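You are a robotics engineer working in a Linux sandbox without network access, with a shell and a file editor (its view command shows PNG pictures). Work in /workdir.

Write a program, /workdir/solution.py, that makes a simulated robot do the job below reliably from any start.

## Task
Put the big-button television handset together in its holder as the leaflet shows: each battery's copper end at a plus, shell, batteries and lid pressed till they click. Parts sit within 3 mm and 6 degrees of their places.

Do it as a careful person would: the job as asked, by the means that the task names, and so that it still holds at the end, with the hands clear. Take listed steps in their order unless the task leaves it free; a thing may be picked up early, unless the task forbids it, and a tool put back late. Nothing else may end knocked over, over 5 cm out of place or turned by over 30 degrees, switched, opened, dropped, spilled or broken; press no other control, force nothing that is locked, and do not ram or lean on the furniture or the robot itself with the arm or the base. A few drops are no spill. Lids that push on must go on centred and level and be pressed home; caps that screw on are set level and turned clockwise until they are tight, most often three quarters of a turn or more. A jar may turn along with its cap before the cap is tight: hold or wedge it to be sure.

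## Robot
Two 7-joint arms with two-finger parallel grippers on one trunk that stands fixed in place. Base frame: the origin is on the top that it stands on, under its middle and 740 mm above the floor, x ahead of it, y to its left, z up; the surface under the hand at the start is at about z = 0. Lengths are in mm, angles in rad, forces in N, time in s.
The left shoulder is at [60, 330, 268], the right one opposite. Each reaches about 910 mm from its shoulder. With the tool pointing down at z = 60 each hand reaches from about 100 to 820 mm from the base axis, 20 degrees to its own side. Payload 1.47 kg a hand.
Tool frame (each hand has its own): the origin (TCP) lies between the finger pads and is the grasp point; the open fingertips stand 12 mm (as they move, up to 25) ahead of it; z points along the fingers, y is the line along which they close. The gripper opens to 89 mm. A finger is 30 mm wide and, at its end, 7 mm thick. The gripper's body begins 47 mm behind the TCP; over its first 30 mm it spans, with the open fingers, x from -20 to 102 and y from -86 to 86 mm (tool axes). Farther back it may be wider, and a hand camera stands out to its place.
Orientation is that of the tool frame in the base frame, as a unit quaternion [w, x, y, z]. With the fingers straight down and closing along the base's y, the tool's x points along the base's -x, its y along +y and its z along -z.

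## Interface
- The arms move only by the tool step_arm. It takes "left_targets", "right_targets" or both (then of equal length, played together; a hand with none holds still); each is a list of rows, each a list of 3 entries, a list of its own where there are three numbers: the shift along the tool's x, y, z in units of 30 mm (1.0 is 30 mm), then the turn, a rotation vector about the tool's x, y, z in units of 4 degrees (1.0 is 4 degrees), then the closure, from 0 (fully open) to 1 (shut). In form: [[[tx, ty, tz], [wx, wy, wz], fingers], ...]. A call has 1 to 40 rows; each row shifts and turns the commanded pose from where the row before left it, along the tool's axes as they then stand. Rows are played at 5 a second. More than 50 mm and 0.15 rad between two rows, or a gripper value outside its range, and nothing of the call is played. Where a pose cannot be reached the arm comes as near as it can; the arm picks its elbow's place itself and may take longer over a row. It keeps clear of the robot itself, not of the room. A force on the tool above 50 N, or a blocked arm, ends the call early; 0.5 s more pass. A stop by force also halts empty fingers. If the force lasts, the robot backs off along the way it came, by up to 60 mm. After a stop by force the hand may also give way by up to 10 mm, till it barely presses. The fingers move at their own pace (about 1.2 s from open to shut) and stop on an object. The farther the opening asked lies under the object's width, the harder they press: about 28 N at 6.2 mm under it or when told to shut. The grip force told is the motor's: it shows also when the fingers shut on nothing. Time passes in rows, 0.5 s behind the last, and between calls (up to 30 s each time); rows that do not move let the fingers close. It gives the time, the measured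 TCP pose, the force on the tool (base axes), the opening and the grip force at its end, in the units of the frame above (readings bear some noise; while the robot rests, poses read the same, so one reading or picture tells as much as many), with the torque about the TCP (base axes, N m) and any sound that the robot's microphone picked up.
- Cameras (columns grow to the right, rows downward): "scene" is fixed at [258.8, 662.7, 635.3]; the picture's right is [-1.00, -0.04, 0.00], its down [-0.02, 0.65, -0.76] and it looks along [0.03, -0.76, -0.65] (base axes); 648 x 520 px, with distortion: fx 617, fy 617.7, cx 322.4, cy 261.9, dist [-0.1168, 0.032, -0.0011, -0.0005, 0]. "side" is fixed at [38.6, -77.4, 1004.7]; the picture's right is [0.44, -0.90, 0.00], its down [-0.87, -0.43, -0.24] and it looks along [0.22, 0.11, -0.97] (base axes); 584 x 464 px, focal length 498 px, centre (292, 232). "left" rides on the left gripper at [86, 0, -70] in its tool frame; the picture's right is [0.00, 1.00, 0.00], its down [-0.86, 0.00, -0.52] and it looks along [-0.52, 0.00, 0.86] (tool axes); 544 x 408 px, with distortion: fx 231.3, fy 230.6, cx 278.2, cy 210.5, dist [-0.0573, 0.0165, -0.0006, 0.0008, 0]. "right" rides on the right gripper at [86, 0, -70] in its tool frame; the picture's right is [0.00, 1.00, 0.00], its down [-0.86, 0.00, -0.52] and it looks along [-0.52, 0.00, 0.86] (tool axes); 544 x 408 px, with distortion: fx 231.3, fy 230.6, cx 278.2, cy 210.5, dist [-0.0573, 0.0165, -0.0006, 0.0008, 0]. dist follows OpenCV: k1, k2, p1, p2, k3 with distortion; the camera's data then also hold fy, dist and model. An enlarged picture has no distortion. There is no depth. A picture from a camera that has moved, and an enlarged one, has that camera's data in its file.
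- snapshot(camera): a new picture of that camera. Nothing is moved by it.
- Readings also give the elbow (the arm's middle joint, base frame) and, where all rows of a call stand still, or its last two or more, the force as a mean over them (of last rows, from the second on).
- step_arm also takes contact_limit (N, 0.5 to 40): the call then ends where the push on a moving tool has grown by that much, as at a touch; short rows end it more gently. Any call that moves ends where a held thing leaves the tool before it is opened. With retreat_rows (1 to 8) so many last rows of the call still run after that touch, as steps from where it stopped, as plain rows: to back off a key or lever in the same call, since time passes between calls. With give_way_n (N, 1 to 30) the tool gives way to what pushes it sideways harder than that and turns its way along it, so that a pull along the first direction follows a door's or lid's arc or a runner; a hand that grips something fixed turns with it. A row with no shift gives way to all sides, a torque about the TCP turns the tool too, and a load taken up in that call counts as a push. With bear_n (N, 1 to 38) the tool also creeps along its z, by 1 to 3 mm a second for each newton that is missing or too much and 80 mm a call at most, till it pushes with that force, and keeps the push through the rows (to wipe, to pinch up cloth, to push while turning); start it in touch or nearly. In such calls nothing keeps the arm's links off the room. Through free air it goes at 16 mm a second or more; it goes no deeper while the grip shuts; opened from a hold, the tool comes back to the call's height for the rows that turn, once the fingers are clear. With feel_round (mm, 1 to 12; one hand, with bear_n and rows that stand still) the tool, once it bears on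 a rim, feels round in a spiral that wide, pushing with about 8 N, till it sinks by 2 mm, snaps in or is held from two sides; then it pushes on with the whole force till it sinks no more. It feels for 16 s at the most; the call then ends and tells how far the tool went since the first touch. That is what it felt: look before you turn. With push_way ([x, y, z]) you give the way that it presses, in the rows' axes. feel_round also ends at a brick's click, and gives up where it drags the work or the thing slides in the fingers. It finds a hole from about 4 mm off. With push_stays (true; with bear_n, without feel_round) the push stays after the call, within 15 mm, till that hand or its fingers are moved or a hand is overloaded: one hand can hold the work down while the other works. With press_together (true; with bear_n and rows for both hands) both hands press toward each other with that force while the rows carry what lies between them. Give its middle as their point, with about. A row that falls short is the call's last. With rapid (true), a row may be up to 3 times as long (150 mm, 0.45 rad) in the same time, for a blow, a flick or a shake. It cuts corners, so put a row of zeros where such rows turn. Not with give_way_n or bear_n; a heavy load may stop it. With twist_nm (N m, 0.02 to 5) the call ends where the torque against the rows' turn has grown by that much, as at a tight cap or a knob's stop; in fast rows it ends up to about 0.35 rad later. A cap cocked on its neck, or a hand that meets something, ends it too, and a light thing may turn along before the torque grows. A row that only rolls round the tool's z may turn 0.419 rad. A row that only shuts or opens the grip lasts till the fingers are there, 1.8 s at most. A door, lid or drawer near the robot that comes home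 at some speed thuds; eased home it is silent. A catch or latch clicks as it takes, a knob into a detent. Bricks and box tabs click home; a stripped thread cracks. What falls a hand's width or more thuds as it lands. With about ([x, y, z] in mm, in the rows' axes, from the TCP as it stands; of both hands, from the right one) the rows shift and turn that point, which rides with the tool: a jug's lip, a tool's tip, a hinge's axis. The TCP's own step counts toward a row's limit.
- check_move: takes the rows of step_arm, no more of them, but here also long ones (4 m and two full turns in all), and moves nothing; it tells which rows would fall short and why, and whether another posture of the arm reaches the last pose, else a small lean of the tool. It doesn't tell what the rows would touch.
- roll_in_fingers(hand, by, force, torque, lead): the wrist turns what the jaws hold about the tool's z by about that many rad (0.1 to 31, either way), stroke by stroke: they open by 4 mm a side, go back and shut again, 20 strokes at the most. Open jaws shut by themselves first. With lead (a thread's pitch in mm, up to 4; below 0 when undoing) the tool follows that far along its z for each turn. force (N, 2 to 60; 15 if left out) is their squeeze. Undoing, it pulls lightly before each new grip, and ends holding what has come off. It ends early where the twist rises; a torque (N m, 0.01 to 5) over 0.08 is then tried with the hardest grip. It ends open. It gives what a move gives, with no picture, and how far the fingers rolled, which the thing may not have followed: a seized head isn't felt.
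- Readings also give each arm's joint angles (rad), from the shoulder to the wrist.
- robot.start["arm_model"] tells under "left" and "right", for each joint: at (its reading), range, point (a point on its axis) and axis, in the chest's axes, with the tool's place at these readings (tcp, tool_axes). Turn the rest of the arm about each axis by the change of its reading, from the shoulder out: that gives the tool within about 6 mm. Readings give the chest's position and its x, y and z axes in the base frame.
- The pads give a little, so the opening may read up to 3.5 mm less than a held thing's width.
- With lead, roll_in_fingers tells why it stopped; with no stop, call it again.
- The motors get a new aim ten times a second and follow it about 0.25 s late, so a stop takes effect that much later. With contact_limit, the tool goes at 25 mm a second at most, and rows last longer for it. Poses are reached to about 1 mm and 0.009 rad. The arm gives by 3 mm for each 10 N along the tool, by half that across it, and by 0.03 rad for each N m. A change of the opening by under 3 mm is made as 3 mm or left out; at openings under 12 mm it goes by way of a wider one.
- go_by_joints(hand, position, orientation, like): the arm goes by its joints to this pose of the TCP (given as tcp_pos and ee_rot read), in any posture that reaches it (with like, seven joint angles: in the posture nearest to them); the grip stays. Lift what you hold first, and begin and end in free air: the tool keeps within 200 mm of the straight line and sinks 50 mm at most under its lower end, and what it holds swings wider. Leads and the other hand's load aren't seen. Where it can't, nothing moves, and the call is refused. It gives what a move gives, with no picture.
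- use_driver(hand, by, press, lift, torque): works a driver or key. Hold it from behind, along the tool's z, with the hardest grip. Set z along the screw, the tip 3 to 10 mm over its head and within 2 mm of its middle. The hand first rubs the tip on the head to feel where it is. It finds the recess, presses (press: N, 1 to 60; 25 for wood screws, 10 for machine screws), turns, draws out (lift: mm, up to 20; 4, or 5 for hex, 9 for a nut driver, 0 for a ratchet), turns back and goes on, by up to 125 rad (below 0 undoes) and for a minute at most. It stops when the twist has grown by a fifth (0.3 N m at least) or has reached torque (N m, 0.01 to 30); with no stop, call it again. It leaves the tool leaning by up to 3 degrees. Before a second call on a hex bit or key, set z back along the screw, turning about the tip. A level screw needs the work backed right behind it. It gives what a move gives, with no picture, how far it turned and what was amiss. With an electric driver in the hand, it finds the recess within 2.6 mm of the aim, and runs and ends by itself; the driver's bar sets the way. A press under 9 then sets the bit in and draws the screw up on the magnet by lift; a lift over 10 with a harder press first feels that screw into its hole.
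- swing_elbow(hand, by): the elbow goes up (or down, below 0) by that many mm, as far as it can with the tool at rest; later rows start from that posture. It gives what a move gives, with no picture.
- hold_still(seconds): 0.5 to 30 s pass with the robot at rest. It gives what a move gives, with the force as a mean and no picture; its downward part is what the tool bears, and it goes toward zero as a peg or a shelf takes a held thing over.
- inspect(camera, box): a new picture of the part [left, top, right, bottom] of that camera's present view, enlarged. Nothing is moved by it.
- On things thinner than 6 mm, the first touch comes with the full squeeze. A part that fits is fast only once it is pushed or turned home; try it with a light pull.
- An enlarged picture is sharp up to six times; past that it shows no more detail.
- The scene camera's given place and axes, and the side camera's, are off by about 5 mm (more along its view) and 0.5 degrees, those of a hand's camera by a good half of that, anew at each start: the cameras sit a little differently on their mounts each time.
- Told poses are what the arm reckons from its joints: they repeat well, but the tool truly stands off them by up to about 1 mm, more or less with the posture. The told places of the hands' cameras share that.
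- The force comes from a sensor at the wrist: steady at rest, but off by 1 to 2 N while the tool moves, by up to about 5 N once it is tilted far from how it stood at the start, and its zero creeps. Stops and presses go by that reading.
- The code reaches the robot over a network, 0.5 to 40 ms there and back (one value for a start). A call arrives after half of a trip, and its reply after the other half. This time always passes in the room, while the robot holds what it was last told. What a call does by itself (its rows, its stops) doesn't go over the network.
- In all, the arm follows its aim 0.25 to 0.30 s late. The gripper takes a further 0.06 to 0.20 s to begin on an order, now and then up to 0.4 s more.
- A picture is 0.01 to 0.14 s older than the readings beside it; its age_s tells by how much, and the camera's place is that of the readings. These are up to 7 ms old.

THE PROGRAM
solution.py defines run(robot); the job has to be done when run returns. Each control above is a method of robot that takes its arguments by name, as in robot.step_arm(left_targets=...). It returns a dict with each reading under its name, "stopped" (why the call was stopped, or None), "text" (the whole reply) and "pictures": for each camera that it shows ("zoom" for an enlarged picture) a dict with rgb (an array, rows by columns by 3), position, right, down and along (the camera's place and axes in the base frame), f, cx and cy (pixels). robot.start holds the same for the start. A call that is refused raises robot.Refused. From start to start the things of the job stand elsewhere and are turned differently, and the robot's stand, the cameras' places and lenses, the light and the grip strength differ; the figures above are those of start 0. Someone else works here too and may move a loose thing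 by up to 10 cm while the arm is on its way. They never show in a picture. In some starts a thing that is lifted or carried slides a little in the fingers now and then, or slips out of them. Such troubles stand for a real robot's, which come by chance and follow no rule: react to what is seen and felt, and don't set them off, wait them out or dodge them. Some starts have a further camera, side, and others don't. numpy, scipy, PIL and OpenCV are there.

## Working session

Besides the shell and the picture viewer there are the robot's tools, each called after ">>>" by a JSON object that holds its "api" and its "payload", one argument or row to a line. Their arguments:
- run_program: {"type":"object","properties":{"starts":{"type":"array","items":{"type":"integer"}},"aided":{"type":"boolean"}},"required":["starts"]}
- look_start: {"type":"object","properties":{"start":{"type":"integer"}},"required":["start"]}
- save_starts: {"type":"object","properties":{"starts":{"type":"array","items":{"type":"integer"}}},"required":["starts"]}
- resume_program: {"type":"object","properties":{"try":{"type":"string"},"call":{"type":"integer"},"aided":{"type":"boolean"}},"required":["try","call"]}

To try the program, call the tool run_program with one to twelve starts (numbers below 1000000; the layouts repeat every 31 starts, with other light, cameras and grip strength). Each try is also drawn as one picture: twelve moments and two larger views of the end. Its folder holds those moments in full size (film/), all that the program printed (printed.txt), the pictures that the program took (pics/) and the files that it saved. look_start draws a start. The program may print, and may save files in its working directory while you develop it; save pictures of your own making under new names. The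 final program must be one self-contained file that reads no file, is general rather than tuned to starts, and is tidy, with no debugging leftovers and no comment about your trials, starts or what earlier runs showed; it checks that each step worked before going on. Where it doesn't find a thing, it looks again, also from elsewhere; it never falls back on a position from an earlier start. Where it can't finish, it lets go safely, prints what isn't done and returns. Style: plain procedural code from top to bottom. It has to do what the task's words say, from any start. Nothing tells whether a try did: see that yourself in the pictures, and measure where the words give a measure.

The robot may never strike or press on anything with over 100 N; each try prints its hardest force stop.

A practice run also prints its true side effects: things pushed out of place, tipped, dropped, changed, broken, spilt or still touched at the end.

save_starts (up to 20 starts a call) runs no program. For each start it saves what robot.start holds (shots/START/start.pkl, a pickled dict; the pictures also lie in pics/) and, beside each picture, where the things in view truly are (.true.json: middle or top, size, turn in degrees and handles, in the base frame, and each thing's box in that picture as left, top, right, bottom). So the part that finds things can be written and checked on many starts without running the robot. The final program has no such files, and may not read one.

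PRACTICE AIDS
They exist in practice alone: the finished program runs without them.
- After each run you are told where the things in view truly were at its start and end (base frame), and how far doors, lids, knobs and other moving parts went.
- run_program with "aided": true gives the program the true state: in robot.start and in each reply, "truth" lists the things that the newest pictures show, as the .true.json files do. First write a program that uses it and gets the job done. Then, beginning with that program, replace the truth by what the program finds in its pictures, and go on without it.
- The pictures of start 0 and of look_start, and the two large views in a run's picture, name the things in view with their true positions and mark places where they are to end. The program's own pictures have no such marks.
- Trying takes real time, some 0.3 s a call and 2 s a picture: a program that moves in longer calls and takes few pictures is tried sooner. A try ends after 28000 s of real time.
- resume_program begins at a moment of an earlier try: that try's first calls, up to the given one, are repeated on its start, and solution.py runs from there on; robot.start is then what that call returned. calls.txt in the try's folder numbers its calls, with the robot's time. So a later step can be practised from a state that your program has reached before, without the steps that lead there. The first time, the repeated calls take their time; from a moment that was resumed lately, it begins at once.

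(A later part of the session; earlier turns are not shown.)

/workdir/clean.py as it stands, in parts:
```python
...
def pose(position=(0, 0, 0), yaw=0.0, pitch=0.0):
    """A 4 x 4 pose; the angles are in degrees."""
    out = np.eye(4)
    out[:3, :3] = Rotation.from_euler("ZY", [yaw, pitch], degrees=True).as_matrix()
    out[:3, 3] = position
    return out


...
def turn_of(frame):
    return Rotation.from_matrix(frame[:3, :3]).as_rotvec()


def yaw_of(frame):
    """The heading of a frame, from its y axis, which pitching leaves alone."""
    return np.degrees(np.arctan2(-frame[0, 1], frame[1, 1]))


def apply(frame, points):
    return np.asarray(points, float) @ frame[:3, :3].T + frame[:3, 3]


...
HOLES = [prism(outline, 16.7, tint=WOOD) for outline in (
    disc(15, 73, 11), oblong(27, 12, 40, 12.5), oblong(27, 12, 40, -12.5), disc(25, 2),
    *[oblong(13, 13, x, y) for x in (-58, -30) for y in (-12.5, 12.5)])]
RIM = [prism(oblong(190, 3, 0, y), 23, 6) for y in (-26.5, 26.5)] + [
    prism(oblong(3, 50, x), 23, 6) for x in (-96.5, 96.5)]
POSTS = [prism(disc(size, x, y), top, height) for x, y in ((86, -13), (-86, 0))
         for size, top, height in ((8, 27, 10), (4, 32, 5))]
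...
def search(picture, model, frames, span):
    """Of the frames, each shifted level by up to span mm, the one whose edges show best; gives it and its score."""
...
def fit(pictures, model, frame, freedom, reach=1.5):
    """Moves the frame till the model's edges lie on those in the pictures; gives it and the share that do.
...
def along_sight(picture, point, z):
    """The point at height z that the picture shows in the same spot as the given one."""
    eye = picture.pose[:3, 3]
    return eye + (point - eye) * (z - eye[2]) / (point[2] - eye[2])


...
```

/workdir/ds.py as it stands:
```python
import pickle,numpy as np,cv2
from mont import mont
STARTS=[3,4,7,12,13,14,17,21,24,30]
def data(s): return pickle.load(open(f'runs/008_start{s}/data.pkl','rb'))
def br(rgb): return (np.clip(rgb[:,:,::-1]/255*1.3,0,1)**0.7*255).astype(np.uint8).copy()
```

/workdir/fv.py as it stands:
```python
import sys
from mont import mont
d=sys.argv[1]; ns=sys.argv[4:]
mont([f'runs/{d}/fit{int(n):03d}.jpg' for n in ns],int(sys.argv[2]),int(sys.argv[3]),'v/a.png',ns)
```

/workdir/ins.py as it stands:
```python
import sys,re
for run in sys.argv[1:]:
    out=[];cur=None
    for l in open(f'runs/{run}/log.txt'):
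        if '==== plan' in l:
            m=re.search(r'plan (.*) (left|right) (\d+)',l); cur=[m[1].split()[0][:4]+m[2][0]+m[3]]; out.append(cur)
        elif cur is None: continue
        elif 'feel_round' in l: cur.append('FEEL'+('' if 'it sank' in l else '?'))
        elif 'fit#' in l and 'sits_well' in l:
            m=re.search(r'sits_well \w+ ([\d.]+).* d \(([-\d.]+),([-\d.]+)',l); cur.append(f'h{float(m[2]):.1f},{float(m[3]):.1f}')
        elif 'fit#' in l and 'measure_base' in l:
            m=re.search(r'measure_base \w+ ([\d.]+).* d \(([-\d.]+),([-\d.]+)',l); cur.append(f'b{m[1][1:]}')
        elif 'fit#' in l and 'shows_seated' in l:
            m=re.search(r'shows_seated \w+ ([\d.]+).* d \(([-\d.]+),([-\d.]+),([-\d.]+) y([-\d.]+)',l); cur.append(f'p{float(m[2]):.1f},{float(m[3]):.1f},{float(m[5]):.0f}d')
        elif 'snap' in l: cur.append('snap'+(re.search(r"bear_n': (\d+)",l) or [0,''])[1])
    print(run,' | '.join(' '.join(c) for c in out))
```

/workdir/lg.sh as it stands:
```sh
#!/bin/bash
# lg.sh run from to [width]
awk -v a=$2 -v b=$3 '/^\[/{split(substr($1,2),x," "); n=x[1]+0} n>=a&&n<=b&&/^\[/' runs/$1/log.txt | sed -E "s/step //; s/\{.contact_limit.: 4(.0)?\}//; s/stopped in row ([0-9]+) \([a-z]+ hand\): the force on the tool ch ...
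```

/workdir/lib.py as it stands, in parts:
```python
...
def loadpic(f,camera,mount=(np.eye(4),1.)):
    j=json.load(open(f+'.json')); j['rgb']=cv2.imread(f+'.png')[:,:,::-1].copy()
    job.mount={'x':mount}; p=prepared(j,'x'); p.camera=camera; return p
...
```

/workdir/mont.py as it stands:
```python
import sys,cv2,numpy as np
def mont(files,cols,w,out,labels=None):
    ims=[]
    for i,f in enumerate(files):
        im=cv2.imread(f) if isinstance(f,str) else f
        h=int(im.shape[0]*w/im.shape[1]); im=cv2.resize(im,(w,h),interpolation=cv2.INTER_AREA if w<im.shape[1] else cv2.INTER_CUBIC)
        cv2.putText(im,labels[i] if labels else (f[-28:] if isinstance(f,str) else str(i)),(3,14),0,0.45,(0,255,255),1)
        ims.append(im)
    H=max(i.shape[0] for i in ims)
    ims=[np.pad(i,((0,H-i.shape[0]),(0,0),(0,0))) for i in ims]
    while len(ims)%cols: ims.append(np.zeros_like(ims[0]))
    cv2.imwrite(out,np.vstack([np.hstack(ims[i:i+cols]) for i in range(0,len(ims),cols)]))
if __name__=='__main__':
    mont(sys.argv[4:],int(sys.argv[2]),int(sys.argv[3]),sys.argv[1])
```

```bash
cd /workdir; python ins.py 026_start18 026_start14 026_start28 026_start12 026_start13 026_start20 | cut -c1-1500; for r in runs/021_* runs/026_*; do echo $r; grep -E "measure_base" $r/log.txt | grep fit# | sed -E 's/.*measure_base (\w+) ([0-9.]+) \(([-0-9.]+),([-0-9.]+),([-0-9.]+) .*/\5/' | tr '\n' ' '; echo; done
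```

```text
026_start18 rounr0 | rounr90 | rounr90 h0.2,0.5 b.47 FEEL p-1.2,0.3,-1d | firsr180 h-1.1,0.1 b.55 p-0.0,0.1,-0d | secor180 h-0.4,0.2 b.47 p0.7,-0.2,-0d | bigr90 h0.1,1.1 b.59 p0.2,0.0,-1d | oranr180 h-0.0,0.5 b.67 FEEL p-1.3,-0.5,-0d | greer270 h-0.1,-1.2 b.71 p-0.8,0.4,-1d | yellr180 h-0.1,0.2 b.76 FEEL p-0.7,-0.8,-0d | bluer180 h-1.2,0.3 b.78 p0.3,-0.1,0d p-1.7,0.7,0d p-0.7,-1.2,-0d p-0.3,-1.4,-1d p-1.7,0.4,-1d p-0.9,-1.3,0d p1.2,-0.5,-1d p-0.6,-1.9,0d p-0.3,-1.6,0d | circr0 b.91 h1.1,0.1 FEEL p-0.5,-0.7,0d | backr0 b.54 h-0.0,0.8 p-0.5,-0.3,0d
026_start14 rounr90 h-0.1,-0.3 b.60 p-0.2,0.1,0d | firsr90 | firsr90 h0.1,0.7 b.74 p-0.0,0.0,0d | secor90 h-0.1,0.3 b.81 p0.5,0.3,0d | bigr90 h-0.1,-0.1 b.61 p0.3,0.2,-1d | oranr270 | oranr270 h0.2,1.0 b.77 p-0.1,0.0,0d | greer90 h-0.2,0.5 b.82 p0.1,-0.2,1d | yellr90 h-0.4,-0.2 b.70 p0.4,-0.4,-0d | bluer180 h-0.3,-0.4 b.71 p-0.5,0.2,0d p0.3,0.2,0d p0.5,0.5,0d p0.7,0.6,0d p0.8,0.5,-1d p-0.6,0.5,0d p0.8,-0.4,1d p0.7,-0.6,0d p0.1,0.3,-0d | circr0 b.90 | circr90 b.84 h-0.2,-0.0 p0.1,0.5,-0d | backr0 b.49 h-0.4,-0.0 p0.7,0.3,-0d snap22 | firsr270 b.89 | firsr180 | firsr0 b.95 h-0.1,-0.0 | firsr0 b.97 p0.0,0.0,-0d | firsr0 | firsr0 b.97 h-0.0,0.1 p-0.5,0.2,0d snap12 | secor180 b.99 | secor180 b.99 h-0.6,-0.3 p0.0,0.7,-0d snap12 | battr180 b.00 h0.6,-0.1 p-0.9,-0.6,-0d snap12
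026_start28 rounr90 h0.0,0.3 b.61 FEEL p-0.6,-0.4,0d | firsr180 h-0.3,-0.2 b.90 FEEL p-0.3,0.4,-1d | secor270 h0.1,-0.6 b.82 p0.3,-0.1,-1d | bigr180 h0.5,-0.6 b.71 FEEL p0.5,0.4,-1d | oranr0 h-1.6,-0.1 b.79 p0.5,0.8,0d | greer270 h0.2,-0.8 b.86 p-0.8,-0.1,-0d | yellr180 h-0.6,0.1 b.82 p-0.2,0.2,-1d | bluer180 h0.0,-0.2 b.71 p0.5,0.2,0d p-0.1,-0.3,-0d p-0.1,0.1,-0d p0.3,-0.2,-1d p-0.1,0.4,-0d p0.1,0.1,-0d p0.1,-0.3,-0d p-0.5,0.0,-0d p-0.2,-0.2,0d | circr270 b.88 h-0.8,0.2 p-0.7,-0.1,-0d | backr0 b.54 h-0.8,0.3 FEEL p0.3,-0.6,-1d snap22 | firsr0 b.93 | firsr90 b.77 h-0.1,-1.2 p-1.1,0.1,-1d snap12 | secor0 b.80 h2.1,0.3 | secor180 b.97 h0.5,-0.5 p-1.1,-0.9,0d snap12 | battr180 b.94 h0.1,-0.1 p-0.6,-0.9,0d snap12
026_start12 rounl0 h-0.1,-0.2 b.66 p0.2,0.2,2d | firsl180 h1.7,-0.1 b.82 FEEL p-0.5,0.8,1d | secol180 | secol0 | secol0 h0.1,-0.1 b.86 p0.2,0.1,0d | bigl0 h0.1,-0.5 b.76 FEEL p-0.8,-0.2,0d | oranl180 | oranl180 h-0.3,0.2 b.73 p0.4,0.1,-0d | greel90 h-0.1,-0.1 b.67 p-0.0,0.2,-0d | yelll180 | yelll180 h-0.3,0.3 b.76 p-0.1,0.4,0d | bluel180 h0.6,-0.2 b.89 FEEL p0.1,-0.7,0d p0.1,1.1,2d p0.0,-0.9,-0d p0.3,-1.1,-0d p-0.9,0.1,1d p0.0,-1.2,0d p-1.3,-0.2,-0d p-0.1,-1.0,0d p0.6,-0.7,0d | circl90 b.85 h0.0,0.1 p1.0,-0.3,-0d | backl0 b.51 h0.5,-0.1 p1.5,0.3,-0d snap22 | firsl0 b.96 h1.1,0.1 p-1.8,-0.1,1d snap12 | secol90 b.79 h-0.1,-1.3 p-1.4,0.2,-0d snap12 | battl90 b.85 h0.1,0.2 FEEL p-0.3,0.7,-1d snap12
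026_start13 rounr270 | rounr270 h-0.2,-0.2 b.42 FEEL p1.2,0.7,1d | firsr90 h-0.2,0.1 b.72 p0.3,0.6,0d | secor90 h0.2,0.1 b.76 p0.4,0.3,-0d | bigr90 h0.1,0.0 b.53 p-0.3,-0.3,-0d | oranr90 h0.2,0.3 b.64 p0.1,0.5,-0d | greer270 h0.1,-0.6 b.73 p-0.3,-0.3,-0d | yellr180 h0.2,0.3 b.82 p-0.2,0.2,-1d | bluer90 h0.1,0.1 b.72 p0.5,-0.2,-1d p0.5,-0.1,1d p0.1,0.4,0d p0.1,0.5,-0d p-0.4,0.1,-0d p0.5,0.7,0d p-0.2,-0.7,0d p-0.6,0.6,-0d p0.5,0.2,-1d | circr0 b.90 h0.1,-0.4 p0.2,-0.3,-0d | backl180 b.49 h-0.1,0.5 FEEL? p-1.9,0.9,1d snap22 | firsl180 b.85 h-0.8,0.4 p0.1,-0.9,1d snap12 | secol90 b.76 h-0.7,-0.2 p-1.4,-0.1,0d snap12 | battr180 b.99 h0.3,0.2 FEEL p-1.1,-0.2,0d snap
026_start20 rounr90 h0.2,0.5 b.48 p0.3,-0.0,1d | firsr180 h0.3,-0.2 b.73 p0.2,-1.1,-0d | secor270 h0.2,-0.5 b.76 p-0.1,-0.1,-0d | bigr180 h0.0,-0.4 b.68 p-0.1,-0.8,-1d | oranr270 h0.3,-0.6 b.74 p0.1,-0.5,-1d | greer270 h-0.1,-1.0 b.85 p0.0,-0.2,2d | yellr90 h-0.0,-0.0 b.75 FEEL p0.2,0.2,-0d | bluer180 h-0.3,-0.0 b.79 p0.4,-0.3,-0d p0.6,-0.3,1d p-0.0,-0.5,-0d p0.5,-0.1,0d p-0.0,-0.4,-1d p0.1,-0.1,-1d p0.1,-0.0,2d p0.3,0.3,-0d p0.3,-0.3,0d | circr0 b.92 h0.2,0.1 p-0.7,0.1,-0d | backr0 b.52 h-0.8,-0.0 FEEL p1.4,-0.3,-0d snap22 | firsr0 b.93 h0.3,0.2 p-0.5,0.2,-0d snap12 | secor270 b.90 h-0.1,0.3 p-0.6,0.1,-1d snap12 | battr180 b.99 h0.2,0.1 FEEL p-0.5,1.1,-0d snap12
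runs/021_start12
0.15 0.06 -0.01 -0.02 0.15 0.32 0.25 0.26 -0.06 0.00 22.94 
runs/021_start14
-0.09 
runs/021_start2
0.14 0.22 0.16 0.12 0.15 0.12 0.15 0.21 0.13 0.21 23.09 23.08 23.13 
runs/021_start22
0.00 -0.22 -0.09 -0.08 -0.13 -0.15 -0.21 -0.14 -0.05 0.13 23.20 23.16 23.26 
runs/021_start6
-0.16 -0.00 -0.01 -0.12 -0.16 -0.17 -0.14 -0.15 -0.32 -0.21 22.77 22.83 22.89 22.88 22.81 
runs/021_start9
0.04 0.08 0.04 0.15 0.02 0.07 0.12 0.17 0.18 0.20 23.21 23.25 23.21 23.17 23.14 
runs/026_start12
0.09 0.22 0.26 0.29 0.23 0.16 0.12 0.17 -0.06 0.13 23.16 23.15 23.01 
runs/026_start13
0.05 -0.06 -0.29 -0.13 -0.18 -0.16 -0.08 -0.07 0.09 0.16 23.13 23.03 23.12 
runs/026_start14
0.04 0.01 -0.14 0.02 -0.12 -0.18 -0.14 -0.20 0.05 -0.18 0.11 22.98 23.05 23.07 22.97 23.05 23.08 23.04 
runs/026_start18
0.21 0.35 0.44 0.53 0.75 0.85 0.99 1.16 1.63 1.61 
runs/026_start20
0.07 -0.04 0.09 0.16 0.03 0.01 -0.01 -0.00 -0.05 0.18 23.26 23.20 23.08 
runs/026_start28
-0.15 -0.25 -0.30 -0.21 -0.28 -0.25 -0.25 -0.20 -0.36 -0.36 22.58 22.54 22.72 22.75 22.98 
```

```bash
cd /workdir; for r in runs/021_* runs/026_*; do echo $r; awk '/==== plan back/{f=1} /==== plan first bat/{f=0} f' $r/log.txt | grep -E "creep/lower_in|bear/lower|shows_seated|bear/press" | sed -E "s/step //; s/\{.contact_limit.: 4(.0)?\}//; s/stopped in row ([0-9]+) \([a-z]+ hand\): the force on the tool changed.*/TOUCH \1/; s/\/assem[a-z]*//; s/ +/ /g; s/J[-0-9.,]+//" | cut -c1-150; done
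```

```text
runs/021_start12
[237 357s] l creep/lower_in 10 (-1.39,0.30,52.61 y-0.44 t-0.0,-0.0) F [0.3 0.8 0.1] o 56.0  TOUCH 10
[242 360s] fit#88 shows_seated BACK 0.98 (0.06,0.29,23.48 y-0.21 t0.0,-0.0) d (1.45,-0.22,0.48 y-0.02 t0.0,-0.0)
[246 368s] l bear/press_home/put_in 8 (2.57,-0.41,68.31 y0.07 t-0.2,-0.1) F [-2.7 -1.1 12. ] o 0.0  {'bear_n': 12} 
[247 370s] l bear/press_home/put_in 8 (2.36,-0.34,66.91 y0.07 t-0.2,-0.1) F [-8. -3.4 23.8] o 0.0  {'bear_n': 22} {'heard': 'snap'}
runs/021_start14
runs/021_start2
[189 220s] r creep/lower_in 10 (-0.30,-0.18,53.21 y179.97 t0.1,0.2) F [-0.2 0.2 0.8] o 56.0  TOUCH 10
[194 223s] fit#77 shows_seated BACK 0.91 (-0.30,-0.62,23.62 y0.02 t-0.2,0.0) d (-0.04,0.32,0.41 y0.01 t-0.2,0.0)
[198 235s] r bear/press_home/put_in 8 (-1.50,0.51,68.21 y-0.03 t0.2,0.3) F [-2.9 -1.2 12.2] o 0.0  {'bear_n': 12} 
[199 237s] r bear/press_home/put_in 8 (-1.40,0.11,67.11 y-0.03 t0.1,0.2) F [-7.6 -5.4 22.9] o 0.0  {'bear_n': 22} {'heard': 'snap'}
runs/021_start22
[172 200s] r creep/lower_in 10 (-0.84,-0.18,52.43 y-179.65 t0.1,0.1) F [ 0.6 -0.7 0.6] o 56.1  TOUCH 10
[177 203s] fit#70 shows_seated BACK 0.92 (-1.26,0.16,23.40 y0.17 t-0.2,0.0) d (0.34,0.14,0.27 y0.14 t-0.2,0.0)
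[181 210s] r bear/press_home/put_in 8 (0.29,0.95,68.43 y-179.65 t0.2,-0.2) F [-3.5 0.2 11.8] o 0.0  {'bear_n': 12} 
[182 212s] r bear/press_home/put_in 8 (0.57,0.81,67.23 y-179.76 t0.1,-0.0) F [-10.2 0.1 22.1] o 0.0  {'bear_n': 22} {'heard': 'snap'}
runs/021_start6
[203 245s] r creep/lower_in 10 (-0.60,0.72,52.72 y-0.02 t-0.2,0.0) F [-0.3 0.3 0.3] o 56.0  TOUCH 10
[208 248s] fit#82 shows_seated BACK 0.94 (0.82,0.43,23.28 y-0.18 t0.0,0.1) d (1.05,-0.04,0.49 y-0.22 t0.0,0.1)
[212 256s] r bear/press_home/put_in 8 (-0.60,0.82,68.02 y-0.02 t0.0,0.2) F [-2.7 -3. 12.1] o 0.0  {'bear_n': 12} 
[213 258s] r bear/press_home/put_in 8 (-0.30,0.52,67.02 y-0.02 t-0.2,0.0) F [-6.4 -6.6 22.7] o 0.0  {'bear_n': 22} {'heard': 'snap'}
runs/021_start9
[223 276s] r creep/lower_in 10 (0.29,0.65,53.30 y-0.11 t-0.2,-0.1) F [-0.8 -0.3 0.3] o 55.9  TOUCH 10
[228 280s] fit#84 shows_seated BACK 0.97 (0.61,0.47,23.67 y-0.15 t0.1,-0.0) d (-0.38,1.01,0.47 y-0.08 t0.1,0.0)
[232 287s] r bear/press_home/put_in 8 (-0.80,1.35,68.10 y-0.19 t0.1,0.2) F [-4.2 -3.4 13.3] o 0.0  {'bear_n': 12} 
[233 289s] r bear/press_home/put_in 8 (-0.61,0.95,67.00 y-0.19 t-0.0,0.2) F [-7. -6.2 20.9] o 0.0  {'bear_n': 22} {'heard': 'snap'}
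runs/026_start12
[239 317s] l creep/lower_in 10 (1.11,-0.63,52.52 y-0.46 t0.1,0.1) F [ 0.3 -0.2 0.1] o 56.0  TOUCH 10
[244 320s] fit#80 shows_seated BACK 0.98 (1.64,-0.54,23.58 y-0.41 t0.1,-0.0) d (1.47,0.27,0.45 y-0.23 t0.0,-0.0)
[248 328s] l bear/press_home 8 (1.81,-1.34,68.42 y-0.42 t0.1,0.1) F [-5.1 -2.3 12. ] o 0.0  {'bear_n': 12} 
[249 330s] l bear/press_home 8 (1.74,-1.27,67.22 y-0.42 t0.1,0.1) F [-9.4 -4.2 21.5] o 0.0  {'bear_n': 22} {'heard': 'snap'}
runs/026_start13
[256 260s] l creep/lower_in 10 (0.68,0.03,57.54 y179.99 t-0.2,0.1) F [0. 0.1 0.1] o 56.0  TOUCH 9
[257 277s] l bear/lower_in 5 (0.78,0.73,53.34 y-178.55 t1.3,-0.1) F [-1.1 -4.2 6. ] o 56.0  {'bear_n': 6, 'feel_round': 3} {'the left tool went since 
[262 281s] fit#96 shows_seated BACK 0.89 (-1.09,1.48,23.32 y1.04 t0.0,-0.0) d (-1.94,0.95,0.16 y0.92 t0.0,-0.0)
[266 288s] l bear/press_home 8 (0.28,2.23,68.64 y-178.87 t0.2,-0.2) F [-1. 3. 13.3] o 0.0  {'bear_n': 12} 
[267 290s] l bear/press_home 8 (0.38,2.23,67.44 y-178.87 t0.1,-0.2) F [-3.2 7. 21.8] o 0.0  {'bear_n': 22} {'heard': 'snap'}
runs/026_start14
[272 293s] r creep/lower_in 10 (0.09,0.90,52.58 y-0.25 t0.0,0.2) F [ 0.2 -0.6 0.2] o 56.1  TOUCH 10
[277 296s] fit#85 shows_seated BACK 0.97 (0.79,0.85,23.48 y-0.15 t0.1,0.1) d (0.69,0.26,0.37 y-0.01 t0.0,0.1)
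[281 304s] r bear/press_home 8 (-0.11,1.90,68.08 y-0.26 t0.1,0.2) F [-2.6 -2.5 11.3] o 0.0  {'bear_n': 12} 
[282 306s] r bear/press_home 8 (-0.01,1.60,66.98 y-0.25 t0.0,0.2) F [-6.1 -5.5 22. ] o 0.0  {'bear_n': 22} {'heard': 'snap'}
runs/026_start18
[233 276s] r creep/lower_in 10 (-1.60,0.55,55.09 y0.17 t0.6,-0.1) F [0.1 0.1 0.3] o 56.0  TOUCH 10
[238 279s] fit#81 shows_seated BACK 0.61 (-1.26,-0.16,24.69 y0.54 t-0.1,0.1) d (-0.50,-0.30,0.08 y0.43 t-0.1,0.1)
[242 287s] r bear/press_home 8 (-2.40,1.44,68.89 y0.66 t0.2,0.3) F [-0.4 -1.3 10.5] o 0.0  {'bear_n': 12} 
[243 289s] r bear/press_home 8 (-2.50,1.54,68.69 y0.66 t-0.0,0.3) F [-5.6 -4.4 23.2] o 0.0  {'bear_n': 22} 
[244 291s] r bear/press_home 8 (-2.61,1.84,68.59 y0.66 t-0.0,0.3) F [-8.6 -6.6 30.9] o 0.0  {'bear_n': 30} 
[245 293s] r bear/press_home 8 (-2.71,1.94,68.59 y0.66 t-0.0,0.2) F [-10.6 -8. 36.1] o 0.0  {'bear_n': 38} 
runs/026_start20
[209 232s] r creep/lower_in 10 (-0.19,0.49,55.63 y-0.12 t-0.1,-0.1) F [-0.2 0.3 0.3] o 55.9  TOUCH 9
[210 242s] r bear/lower_in 5 (2.32,-0.11,52.33 y-0.12 t-0.1,0.2) F [0.2 1.9 0.7] o 55.9  {'bear_n': 6, 'feel_round': 3} stopped in row 5 (right hand):
[215 245s] fit#76 shows_seated BACK 0.97 (1.75,0.19,23.53 y-0.23 t-0.1,-0.0) d (1.42,-0.28,0.35 y-0.26 t-0.1,-0.0)
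[219 252s] r bear/press_home 8 (1.21,1.39,68.43 y0.05 t0.1,0.1) F [-3.3 -1.3 11.4] o 0.0  {'bear_n': 12} 
[220 254s] r bear/press_home 8 (1.11,1.39,66.93 y0.05 t-0.0,-0.2) F [-7.1 -4.4 21.1] o 0.0  {'bear_n': 22} {'heard': 'snap'}
runs/026_start28
[216 243s] r creep/lower_in 10 (0.66,0.04,55.87 y-0.03 t0.1,-0.2) F [0.1 0.2 0.1] o 56.1  TOUCH 9
[217 253s] r bear/lower_in 5 (0.46,-1.06,53.37 y-0.68 t-0.0,-0.2) F [ 0.3 -1.1 1.2] o 56.1  {'bear_n': 6, 'feel_round': 3} stopped in row 5 (right han
[222 256s] fit#81 shows_seated BACK 0.89 (0.30,-0.93,23.07 y-0.72 t-0.2,0.1) d (0.31,-0.56,0.43 y-0.83 t-0.2,0.1)
[226 264s] r bear/press_home 8 (-0.74,0.43,68.47 y-0.52 t0.1,0.1) F [-2.4 -3.5 11.5] o 0.0  {'bear_n': 12} 
[227 266s] r bear/press_home 8 (-0.34,0.13,67.17 y-0.68 t0.0,0.2) F [-6.6 -7.4 22.9] o 0.0  {'bear_n': 22} {'heard': 'snap'}
```

```bash
cd /workdir; ./lg.sh 026_start18 0 75 190; grep -h mount runs/02[16]_*/log.txt
```

```text
[1 0s] fit#1 identify HOLES 0.51 (357.33,-128.93,-2.14 y-89.88 t-0.0,-0.0) d (0.71,2.22,-2.14 y-179.97 t-0.0,-0.0)
[2 2s] swin r straighten/go/park 0 (230.49,60.49,286.80 y89.88 t0.1,0.1) F [0. 0.1 0.2] o 88.8 J-0.6,-0.5,0.4 {'hand': 'right', 'by': 300} 
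[3 9s] r go/park 33 (557.95,-203.49,299.70 y-14.91 t-0.1,0.1) F [ 0.3 -0.1 0.1] o 88.8 J0.2,-1.0,-1.0 
[4 11s] l go/calibrate 7 (3.59,10.56,196.00 y72.97 t-0.1,0.0) F [ 0. 0. -0.2] o 88.8 J0.8,0.3,0.2 
[6 11s] fit#2 identify HOLES 1.00 (13.63,-4.14,-4.76 y-0.05 t-0.0,-0.0) d (-0.19,-0.34,-4.76 y-179.92 t-0.0,-0.0)
[8 11s] fit#3 calibrate shell 0.93 (-0.11,-0.12,-3.70 y-0.03 t0.1,-0.3) d (-0.11,0.88,-3.70 y-0.03 t0.1,-0.3)
[9 14s] l go/calibrate 10 (34.67,34.84,86.20 y133.00 t-0.1,0.2) F [-0.2 0.1 -0.1] o 88.8 J1.0,0.6,0.0 
[11 14s] fit#4 calibrate shell 0.80 (-0.73,2.56,-3.90 y-0.08 t0.3,-0.1) d (-3.73,0.57,-3.90 y-0.08 t0.3,-0.1)
[12 18s] l go/calibrate 16 (27.48,-36.95,94.20 y-127.16 t-0.1,0.3) F [ 0. -0.1 -0.2] o 88.8 J1.3,0.5,-0.2 
[14 18s] fit#5 calibrate shell 0.83 (-4.03,1.87,-3.53 y-0.05 t-0.1,0.2) d (-3.04,-1.13,-3.53 y-0.05 t-0.1,0.2)
[15 20s] l go/calibrate 9 (-48.20,59.64,154.10 y-177.32 t0.2,-0.1) F [ 0. -0.3 -0.1] o 88.8 J1.1,0.3,-0.2 
[17 20s] fit#6 calibrate shell 0.96 (-2.47,3.47,-3.82 y-0.06 t0.0,0.2) d (-2.48,-1.53,-3.82 y-0.06 t0.0,0.2)
[17 20s] mount [ 1.68 1.14 -3.27] [-0.19 0.15 0.11] 1.0002 bench (354.11,-140.26,-0.11 y-90.00 t0.0,0.0)
[18 24s] l go/park 15 (-655.86,26.26,300.31 y149.91 t-0.1,0.1) F [-0.1 -0.2 -0.3] o 88.8 J0.7,-0.7,-0.9 
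[19 26s] swin r straighten/go/calibrate 0 (547.15,-198.18,299.91 y-14.86 t0.0,0.2) F [0.2 0.1 0.2] o 88.8 J-1.0,-0.4,-0.2 {'hand': 'right', 'by': 300} 
[20 30s] r go/calibrate 14 (1.34,11.39,196.71 y82.78 t-0.3,0.0) F [0.1 0. 0. ] o 88.8 J-0.3,-0.5,0.7 
[22 30s] fit#7 calibrate shell 0.95 (1.20,-3.29,6.97 y-0.03 t-0.3,-0.0) d (0.20,-2.29,6.97 y-0.03 t-0.3,-0.0)
[23 31s] swin r straighten/go/calibrate 0 (1.24,11.39,196.41 y82.78 t-0.3,0.0) F [0.3 0.2 0. ] o 88.8 J-0.1,-0.4,0.6 {'hand': 'right', 'by': 300} 
[24 34s] r go/calibrate 10 (20.74,-43.51,86.51 y23.10 t-0.1,-0.2) F [0.2 0.2 0.3] o 88.8 J-0.2,-0.4,0.9 
[26 34s] fit#8 calibrate shell 0.65 (-3.11,-2.05,5.52 y0.37 t-0.5,1.0) d (-1.11,-2.05,5.52 y0.37 t-0.5,1.0)
[27 35s] swin r straighten/go/calibrate 0 (21.64,-44.11,86.71 y22.69 t-0.2,-0.1) F [0.3 0.2 0.4] o 88.8 J0.4,-0.3,0.3 {'hand': 'right', 'by': 300} 
[28 39s] r go/calibrate 16 (45.94,-2.41,94.21 y-77.25 t-0.2,-0.0) F [0.2 0.1 0.4] o 88.8 J0.0,-0.3,0.5 
[30 39s] fit#9 calibrate shell 0.57 (-3.99,1.60,3.80 y-0.71 t-1.0,-1.8) d (2.01,0.60,3.80 y-0.71 t-1.0,-1.8)
[31 41s] r go/calibrate 7 (-8.25,-75.71,154.11 y-42.35 t0.5,0.1) F [ 0.3 -0.1 0.1] o 88.8 J0.3,-0.6,0.4 
[33 41s] fit#10 calibrate shell 0.75 (-4.31,1.12,5.75 y-0.00 t-1.0,0.2) d (-1.31,-0.88,5.75 y-0.00 t-1.0,0.2)
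[33 41s] mount [2.72 0.33 2.09] [ 0.18 -0.21 0.14] 1.0219 bench (354.54,-139.59,0.01 y-90.33 t0.0,0.0)
[35 42s] swin r straighten/go/look_down 0 (-7.05,-76.29,153.69 y-42.02 t0.3,0.1) F [0.1 0.1 0.2] o 88.8 J0.5,-0.5,0.3 {'hand': 'right', 'by': 300} 
[36 45s] r go/look_down 11 (0.13,-37.94,241.89 y-90.01 t-15.2,0.0) F [-0.1 -0.2 0. ] o 88.8 J0.2,-0.3,0.3 
[38 45s] fit#11 identify ROCKER 0.79 (-223.87,-66.11,-0.02 y-179.76 t-0.0,0.0) d (5.02,2.95,-0.00 y1.71 t-0.0,0.0)
[39 45s] fit#12 identify ROCKER 0.94 (-230.09,22.39,-0.01 y-172.62 t-0.0,0.0) d (4.61,0.80,0.00 y7.39 t-0.0,0.0)
[40 45s] fit#13 identify BIG 0.89 (-151.91,-69.05,0.00 y-100.40 t0.0,0.0) d (1.08,1.85,0.01 y80.89 t0.0,0.0)
[41 45s] fit#14 identify SQUARE 0.43 (260.57,-85.53,-0.01 y-80.31 t0.0,-0.0) d (0.77,0.89,0.00 y85.56 t0.0,-0.0)
[42 45s] fit#15 identify SQUARE 0.34 (149.26,-127.51,-0.01 y-175.73 t-0.0,0.0) d (-1.91,2.99,-0.00 y3.92 t-0.0,0.0)
[43 45s] fit#16 identify SQUARE 0.27 (191.87,-123.90,-0.01 y140.83 t-0.0,0.0) d (6.30,3.81,0.00 y27.93 t-0.0,0.0)
[44 45s] fit#17 identify SQUARE 0.77 (-97.40,-200.93,-0.02 y92.18 t-0.0,-0.0) d (-2.32,0.68,-0.00 y-0.16 t-0.0,-0.0)
[45 45s] fit#18 identify SQUARE 0.93 (-238.91,-31.51,-0.01 y-116.35 t0.0,0.0) d (2.04,-1.58,0.01 y7.59 t0.0,0.0)
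[46 45s] fit#19 identify SQUARE 0.95 (-148.26,36.22,-0.00 y162.37 t-0.0,0.0) d (1.04,0.44,0.01 y-0.30 t-0.0,0.0)
[47 45s] fit#20 identify BACK 0.95 (-0.21,-198.88,-0.09 y104.36 t0.1,-0.0) d (-7.39,0.91,-0.08 y0.23 t0.1,-0.0)
[48 45s] fit#21 identify BATTERY 0.84 (279.79,-82.50,5.24 y-166.47 t0.0,-0.0) d (2.62,0.75,-0.00 y1.03 t0.0,-0.0)
[48 45s] fit#22 identify BATTERY 0.46 (289.67,-80.12,5.23 y13.41 t-0.0,0.0) d (-2.45,-0.57,-0.01 y0.91 t-0.0,0.0)
[49 45s] fit#23 identify BATTERY 0.83 (279.80,-82.52,5.24 y-166.48 t0.0,-0.0) d (2.61,0.77,-0.00 y1.02 t0.0,-0.0)
[49 45s] fit#24 identify BATTERY 0.45 (289.68,-80.15,5.23 y13.31 t-0.0,0.0) d (-2.45,-0.60,-0.01 y0.81 t-0.0,0.0)
[50 45s] fit#25 identify BATTERY 0.71 (161.26,-120.69,13.23 y-168.35 t0.0,-0.0) d (4.60,-6.14,7.99 y-2.81 t0.0,-0.0)
[50 45s] fit#26 identify BATTERY 0.46 (176.27,-123.80,5.24 y13.43 t0.0,0.0) d (-0.84,-0.61,0.00 y-1.03 t0.0,0.0)
[51 45s] fit#27 identify LID 0.73 (183.21,-25.63,17.77 y179.42 t0.0,-0.0) d (-3.33,1.54,-0.01 y-0.34 t0.0,-0.0)
[53 50s] r go/look_down 4 (0.36,76.16,254.69 y-90.01 t-0.0,-0.0) F [ 0. -0.2 -0.1] o 88.8 J0.2,-0.2,0.3 
[55 50s] fit#28 identify ROUND 0.89 (-163.10,102.22,-0.01 y-34.21 t0.0,-0.0) d (0.66,-0.62,0.00 y70.07 t0.0,-0.0)
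[56 50s] fit#29 identify SQUARE 0.87 (-214.50,79.17,-0.01 y-127.98 t-0.0,0.0) d (1.61,-0.34,-0.00 y-1.16 t-0.0,0.0)
[57 50s] fit#30 identify BOARD 0.95 (1.65,96.59,11.92 y-7.27 t-0.0,0.0) d (-0.33,1.26,-0.07 y-179.90 t-0.0,0.0)
[58 50s] ==== plan round button right 0 (0, 0, 0) (-163.10,102.22,-0.01 y-34.21 t0.0,-0.0)
[59 54s] r go/hover 9 (-162.79,101.61,69.59 y-34.23 t-0.1,-0.2) F [0.1 0. 0. ] o 27.5 J0.3,0.4,0.4 
[60 54s] fit#31 locate ROUND 0.88 (-163.95,101.65,0.05 y-35.99 t-0.0,-0.0) d (-0.39,-0.95,0.06 y-1.78 t-0.0,-0.0)
[61 57s] r creep/grasp 14 (-164.19,101.30,34.29 y-35.92 t-0.2,0.3) F [ 0.2 -0.1 0. ] o 21.5 J0.4,0.5,0.4 
[62 58s] r set_opening/holding/gras 1 (-164.19,101.30,34.29 y-35.92 t-0.2,0.3) F [ 0.3 -0.1 0.1] o 0.0 J0.4,0.5,0.4 
[62 58s] !!!! FAILED grasp round button
[63 59s] r set_opening/let_go/pick_ 1 (-164.19,101.30,34.29 y-35.92 t-0.2,0.3) F [0.2 0. 0. ] o 16.0 J0.4,0.5,0.4 
[64 61s] r slide/lift/let_go 4 (-163.89,101.30,64.29 y-35.92 t-0.2,0.3) F [ 0.2 -0.1 0.3] o 16.0 J0.4,0.5,0.4 
[66 64s] r go/look_down 11 (-163.21,122.21,160.99 y-90.14 t-15.2,-0.1) F [-0.3 -0.1 0.1] o 88.5 J0.4,0.5,0.3 
[68 64s] fit#32 identify* ROUND 0.88 (-242.53,152.34,0.02 y-37.21 t0.0,-0.0) d (0.99,-0.10,0.03 y67.72 t0.0,-0.0)
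[70 68s] r go/look_down 5 (-248.72,107.11,66.79 y-97.00 t-0.1,0.0) F [0.2 0.1 0. ] o 88.5 J0.6,0.6,0.2 
[71 68s] fit#33 identify* ROUND 0.93 (-241.87,153.24,2.77 y-38.36 t0.3,-0.4) d (-0.02,1.11,2.75 y-1.15 t0.3,-0.4)
[72 68s] ==== plan round button right 90 (0, 0, 0) TRAIL (-241.87,153.24,2.77 y-38.36 t0.3,-0.4)
[73 76s] r go/hover 22 (-242.19,153.45,72.59 y51.43 t0.4,0.1) F [0.1 0. 0.5] o 28.5 J0.3,0.8,0.7 
[74 80s] r creep/grasp 14 (-241.19,153.55,35.49 y51.43 t0.4,0.1) F [-0.1 0.2 0.2] o 21.5 J0.3,0.9,0.6 
[75 81s] r set_opening/holding/gras 1 (-241.29,153.55,35.49 y51.44 t0.5,-0.4) F [0.3 0. 0.1] o 7.5 J0.3,0.9,0.6 
[17 35s] mount [ 0.85  1.92 -2.32] [-0.17  0.04 -0.32] 1.0001 bench (413.40,492.07,-0.11 y45.11 t0.0,0.0)
[19 19s] mount [ 2.92  1.02 -0.31] [ 0.21  0.08 -0.17] 0.9969 bench (304.20,-90.00,-0.04 y-89.98 t0.0,0.0)
[36 40s] mount [-1.17 -0.91 -1.11] [ 0.12 -0.03 -0.13] 1.0011 bench (305.20,-89.99,0.00 y-90.13 t0.0,0.0)
[18 17s] mount [ 0.93 -3.27  4.1 ] [-0.11  0.05 -0.23] 0.9979 bench (355.73,-38.57,0.20 y-89.97 t0.0,0.0)
[32 36s] mount [-0.79  2.61  3.01] [-0.17  0.16 -0.16] 1.0018 bench (354.88,-40.10,-0.01 y-90.14 t0.0,0.0)
[18 21s] mount [-1.67  0.34  3.01] [ 0.21  0.3  -0.03] 0.9986 bench (598.42,-377.77,0.07 y-45.02 t0.0,0.0)
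[19 18s] mount [-0.94 -0.32 -2.03] [0.13 0.12 0.01] 0.9972 bench (355.17,-39.11,-0.04 y-89.84 t0.0,0.0)
[33 37s] mount [ 1.19 -0.51 -1.16] [-0.02  0.02  0.11] 0.9999 bench (354.68,-40.60,-0.02 y-90.14 t0.0,0.0)
[18 17s] mount [ 2.67 -0.09 -1.77] [ 0.12 -0.35  0.26] 1.001 bench (354.22,-40.40,-0.04 y-90.04 t0.0,0.0)
[34 39s] mount [ 0.13  1.9  -1.91] [ 0.06 -0.04 -0.31] 1.0011 bench (354.75,-40.31,-0.10 y-89.73 t0.0,0.0)
[17 35s] mount [ 0.91  1.74 -2.28] [-0.2  -0.04 -0.19] 0.9995 bench (413.37,492.27,-0.12 y44.98 t0.0,0.0)
[18 20s] mount [ 0.59  2.23 -5.03] [ 0.05 -0.02  0.08] 0.9997 bench (305.71,-89.55,-0.20 y-89.85 t0.0,0.0)
[35 39s] mount [ 0.46  0.33 -1.29] [ 0.1   0.11 -0.08] 1.0 bench (304.87,-89.82,-0.04 y-89.99 t0.0,0.0)
[19 19s] mount [ 3.01  0.95 -0.29] [ 0.17  0.02 -0.16] 0.9968 bench (304.32,-89.95,-0.03 y-90.03 t0.0,0.0)
[36 39s] mount [-1.63 -0.8   0.12] [ 0.1   0.06 -0.29] 0.9934 bench (304.90,-90.02,0.02 y-89.91 t0.0,0.0)
[17 20s] mount [ 1.68  1.14 -3.27] [-0.19  0.15  0.11] 1.0002 bench (354.11,-140.26,-0.11 y-90.00 t0.0,0.0)
[33 41s] mount [2.72 0.33 2.09] [ 0.18 -0.21  0.14] 1.0219 bench (354.54,-139.59,0.01 y-90.33 t0.0,0.0)
[18 17s] mount [-0.86 -2.69  1.31] [-0.11 -0.24 -0.03] 1.0009 bench (354.77,-40.13,0.12 y-90.03 t0.0,0.0)
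[33 37s] mount [ 0.84 -0.1   2.33] [ 0.27 -0.12 -0.17] 0.9995 bench (355.71,-39.59,0.07 y-90.21 t0.0,0.0)
[19 16s] mount [-3.37  2.19  5.13] [-0.27  0.14  0.31] 0.9988 bench (356.50,-40.50,0.08 y-90.13 t0.0,0.0)
[35 37s] mount [ 0.66 -1.33 -0.33] [ 0.07 -0.18 -0.28] 1.0023 bench (355.86,-38.64,0.03 y-90.13 t0.0,0.0)
```

```bash
cd /workdir; rm -f v/a.png; python fv.py 026_start18 2 900 7 8 9 10; ls runs/026_start18/pics | head -40; cat lib.py
```

```text
000_left.json
000_left.png
000_right.json
000_right.png
000_scene.json
000_scene.png
000_side.json
000_side.png
001_zoom.json
001_zoom.png
006_left.json
006_left.png
007_zoom.json
007_zoom.png
008_zoom.json
008_zoom.png
009_zoom.json
009_zoom.png
012_zoom.json
012_zoom.png
013_zoom.json
013_zoom.png
015_zoom.json
015_zoom.png
016_zoom.json
016_zoom.png
019_zoom.json
019_zoom.png
020_zoom.json
020_zoom.png
025_zoom.json
025_zoom.png
026_zoom.json
026_zoom.png
030_zoom.json
030_zoom.png
031_zoom.json
031_zoom.png
035_zoom.json
035_zoom.png
import glob,os
_src=''.join(open(f).read() for f in sorted(glob.glob('/workdir/src/[a-w]*_*.py')))
open('/tmp/_lib.py','w').write(_src)
exec(compile(_src,'/tmp/_lib.py','exec'))
job.mount={}; job.bench=None; job.closure={'left':0.,'right':0.}; job.hand=None
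from ds import *
def up(p,toolpose=None,opening=88.7,mount=None):
    """upgrade a dataset picture"""
    q=SimpleNamespace(**vars(p)); q.smooth=cv2.GaussianBlur(q.rgb.astype(np.float32),(0,0),1.0)
    q.grain=1.5+1.5*np.median(norm(q.smooth[2:]-q.smooth[:-2],axis=2)); q.in_front=[]
    if toolpose is not None:
        x,y,z,w=Rotation.from_matrix(toolpose[:3,:3]).as_quat()
        job.now={q.camera+'_opening':opening,q.camera+'_ee_rot':[w,x,y,z],q.camera+'_tcp_pos':toolpose[:3,3]}
        q.in_front=in_front(q.camera)
    if mount is not None: q.pose=q.pose@mount[0]; q.focal=q.focal*mount[1]
    return q
def drawfit(p,model,frame,im=None,crop=None,z=2):
    im=cv2.resize(br(p.rgb),None,fx=z,fy=z,interpolation=cv2.INTER_CUBIC) if im is None else im
    pts,_,_=visible_edges(p,model,frame)
    for u in (project(p,apply(frame,pts))+.5)*z-.5: cv2.circle(im,tuple(np.round(u*4).astype(int).tolist()),4,(0,255,255),-1,cv2.LINE_AA,2)
    if crop:
        c=(project(p,frame[:3,3]+[0,0,7])*z).astype(int); r=int(crop/pixel_size(p,frame)*z/2)
        im=cv2.getRectSubPix(im,(2*r,2*r),(float(c[0]),float(c[1])))
    return im
np.set_printoptions(precision=2,suppress=True,linewidth=170)
import json
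def loadpic(f,camera,mount=(np.eye(4),1.)):
    j=json.load(open(f+'.json')); j['rgb']=cv2.imread(f+'.png')[:,:,::-1].copy()
    job.mount={'x':mount}; p=prepared(j,'x'); p.camera=camera; return p
def crop(p,frame,mm,size=600,pt=(0,0,7)):
    c=project(p,apply(frame,pt)); r=mm/pixel_size(p,frame)/2; z=size/2/r
    A=np.array([[z,0,size/2-z*c[0]],[0,z,size/2-z*c[1]]]); return A
def overlay(p,model,frame,mm,size=600,pt=(0,0,7),gain=2.0):
    A=crop(p,frame,mm,size,pt); im=cv2.warpAffine((np.clip(p.rgb[:,:,::-1]/255*gain,0,1)**0.7*255).astype(np.uint8),A,(size,size),flags=cv2.INTER_CUBIC)
    for u in project(p,apply(frame,visible_edges(p,model,frame)[0])): cv2.circle(im,tuple(np.round((A@[*u,1])*4).astype(int).tolist()),5,(0,255,255),-1,cv2.LINE_AA,2)
    return im
```

View /workdir/v/a.png

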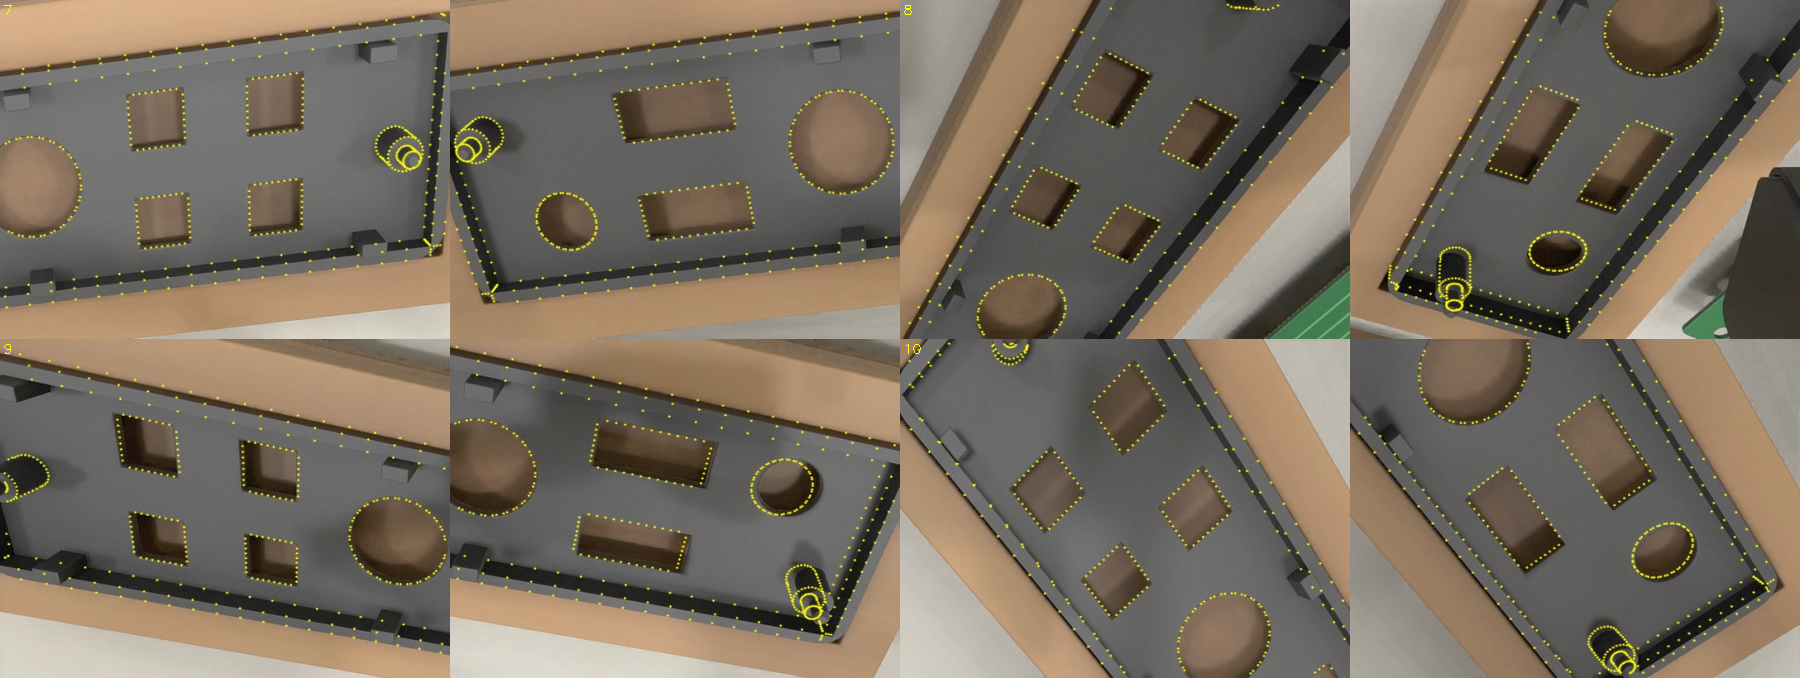

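```bash
cd /workdir; cat > t21.py <<'E'
from lib import *
import time
R='runs/026_start18/pics/'
bench=pose((354.11,-140.26,-0.11),-90)
model=HOLES+RIM+POSTS
for a in (19,25,30,35):
    P=[loadpic(R+f'{k:03d}_zoom','right') for k in (a,a+1)]
    for dz in (-9,0,9):
        t=time.time()
        fr=pose(along_sight(P[0],apply(bench,(0,0,17)),17+dz)-(0,0,17),yaw_of(bench))
        f,s=search(P[0],model,[fr],8)
        out=[]
        for k in range(3):
            f,sh=fit(P,model,f,(5,5,5,1,1,2),2.5); e=inv(bench)@f
            out.append(f'{sh:.2f} {e[:3,3]} {np.degrees(turn_of(e))}')
        print(a,dz,round(s,2),' | '.join(out),round(time.time()-t,2))
E
python t21.py
```

```text
19 -9 0.52 0.97 [-0.17  2.56 -3.73] [ 0.18 -0.01  0.01] | 0.96 [-0.17  2.58 -3.72] [ 0.21 -0.02  0.01] | 0.96 [-0.17  2.58 -3.72] [ 0.21 -0.02  0.01] 0.23
19 0 0.54 0.96 [-0.17  2.58 -3.71] [ 0.2  -0.03  0.01] | 0.96 [-0.17  2.58 -3.72] [ 0.21 -0.02  0.01] | 0.96 [-0.17  2.58 -3.72] [ 0.21 -0.02  0.01] 0.23
19 9 0.41 0.39 [4.42 4.53 7.15] [ 0.36 -0.11 -0.  ] | 0.42 [4.6  4.71 7.53] [ 0.65 -0.16  0.01] | 0.42 [4.7  4.82 7.76] [ 0.84 -0.18  0.01] 0.23
25 -9 0.46 0.32 [-1.43 -0.9  -6.27] [-0.03 -0.12 -0.19] | 0.32 [-1.43 -0.9  -6.25] [-0.03 -0.12 -0.19] | 0.32 [-1.43 -0.91 -6.25] [-0.04 -0.13 -0.19] 0.26
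25 0 0.51 0.95 [ 1.2  -3.29  6.97] [-0.01  0.25 -0.03] | 0.95 [ 1.2  -3.3   6.97] [-0.01  0.26 -0.03] | 0.95 [ 1.2  -3.3   6.97] [-0.01  0.26 -0.03] 0.28
25 9 0.62 0.95 [ 1.2  -3.3   6.97] [-0.01  0.25 -0.03] | 0.95 [ 1.2  -3.3   6.97] [-0.01  0.26 -0.03] | 0.95 [ 1.2  -3.3   6.97] [-0.01  0.26 -0.03] 0.29
30 -9 0.23 0.21 [  0.95   3.19 -10.03] [-0.25 -0.18 -0.08] | 0.23 [  1.22   3.15 -10.7 ] [-0.73 -0.78 -0.23] | 0.22 [  1.28   3.09 -10.78] [-0.92 -0.94 -0.28] 0.31
30 0 0.33 0.65 [-3.11 -2.25  5.77] [0.8  0.51 0.36] | 0.85 [-2.97 -3.02  6.78] [ 0.06 -0.1   0.02] | 0.85 [-2.97 -3.03  6.78] [ 0.04 -0.1   0.02] 0.36
30 9 0.45 0.85 [-2.98 -3.03  6.78] [ 0.03 -0.09  0.02] | 0.85 [-2.97 -3.03  6.78] [ 0.04 -0.1   0.02] | 0.85 [-2.97 -3.03  6.78] [ 0.04 -0.1   0.02] 0.29
35 -9 0.3 0.26 [-6.64 -1.94 -6.88] [-0.66 -0.26  0.03] | 0.26 [-6.7  -2.02 -6.96] [-0.79 -0.26  0.03] | 0.26 [-6.68 -2.02 -6.93] [-0.81 -0.28  0.04] 0.31
35 0 0.39 0.58 [-3.99  1.6   3.81] [-1.84  1.07 -0.73] | 0.88 [-2.92  3.57  6.53] [-0.38 -0.19 -0.03] | 0.88 [-2.92  3.59  6.54] [-0.35 -0.2  -0.02] 0.3
35 9 0.53 0.88 [-2.92  3.59  6.55] [-0.34 -0.2  -0.02] | 0.88 [-2.92  3.59  6.54] [-0.35 -0.2  -0.02] | 0.88 [-2.92  3.59  6.54] [-0.35 -0.2  -0.02] 0.31
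```

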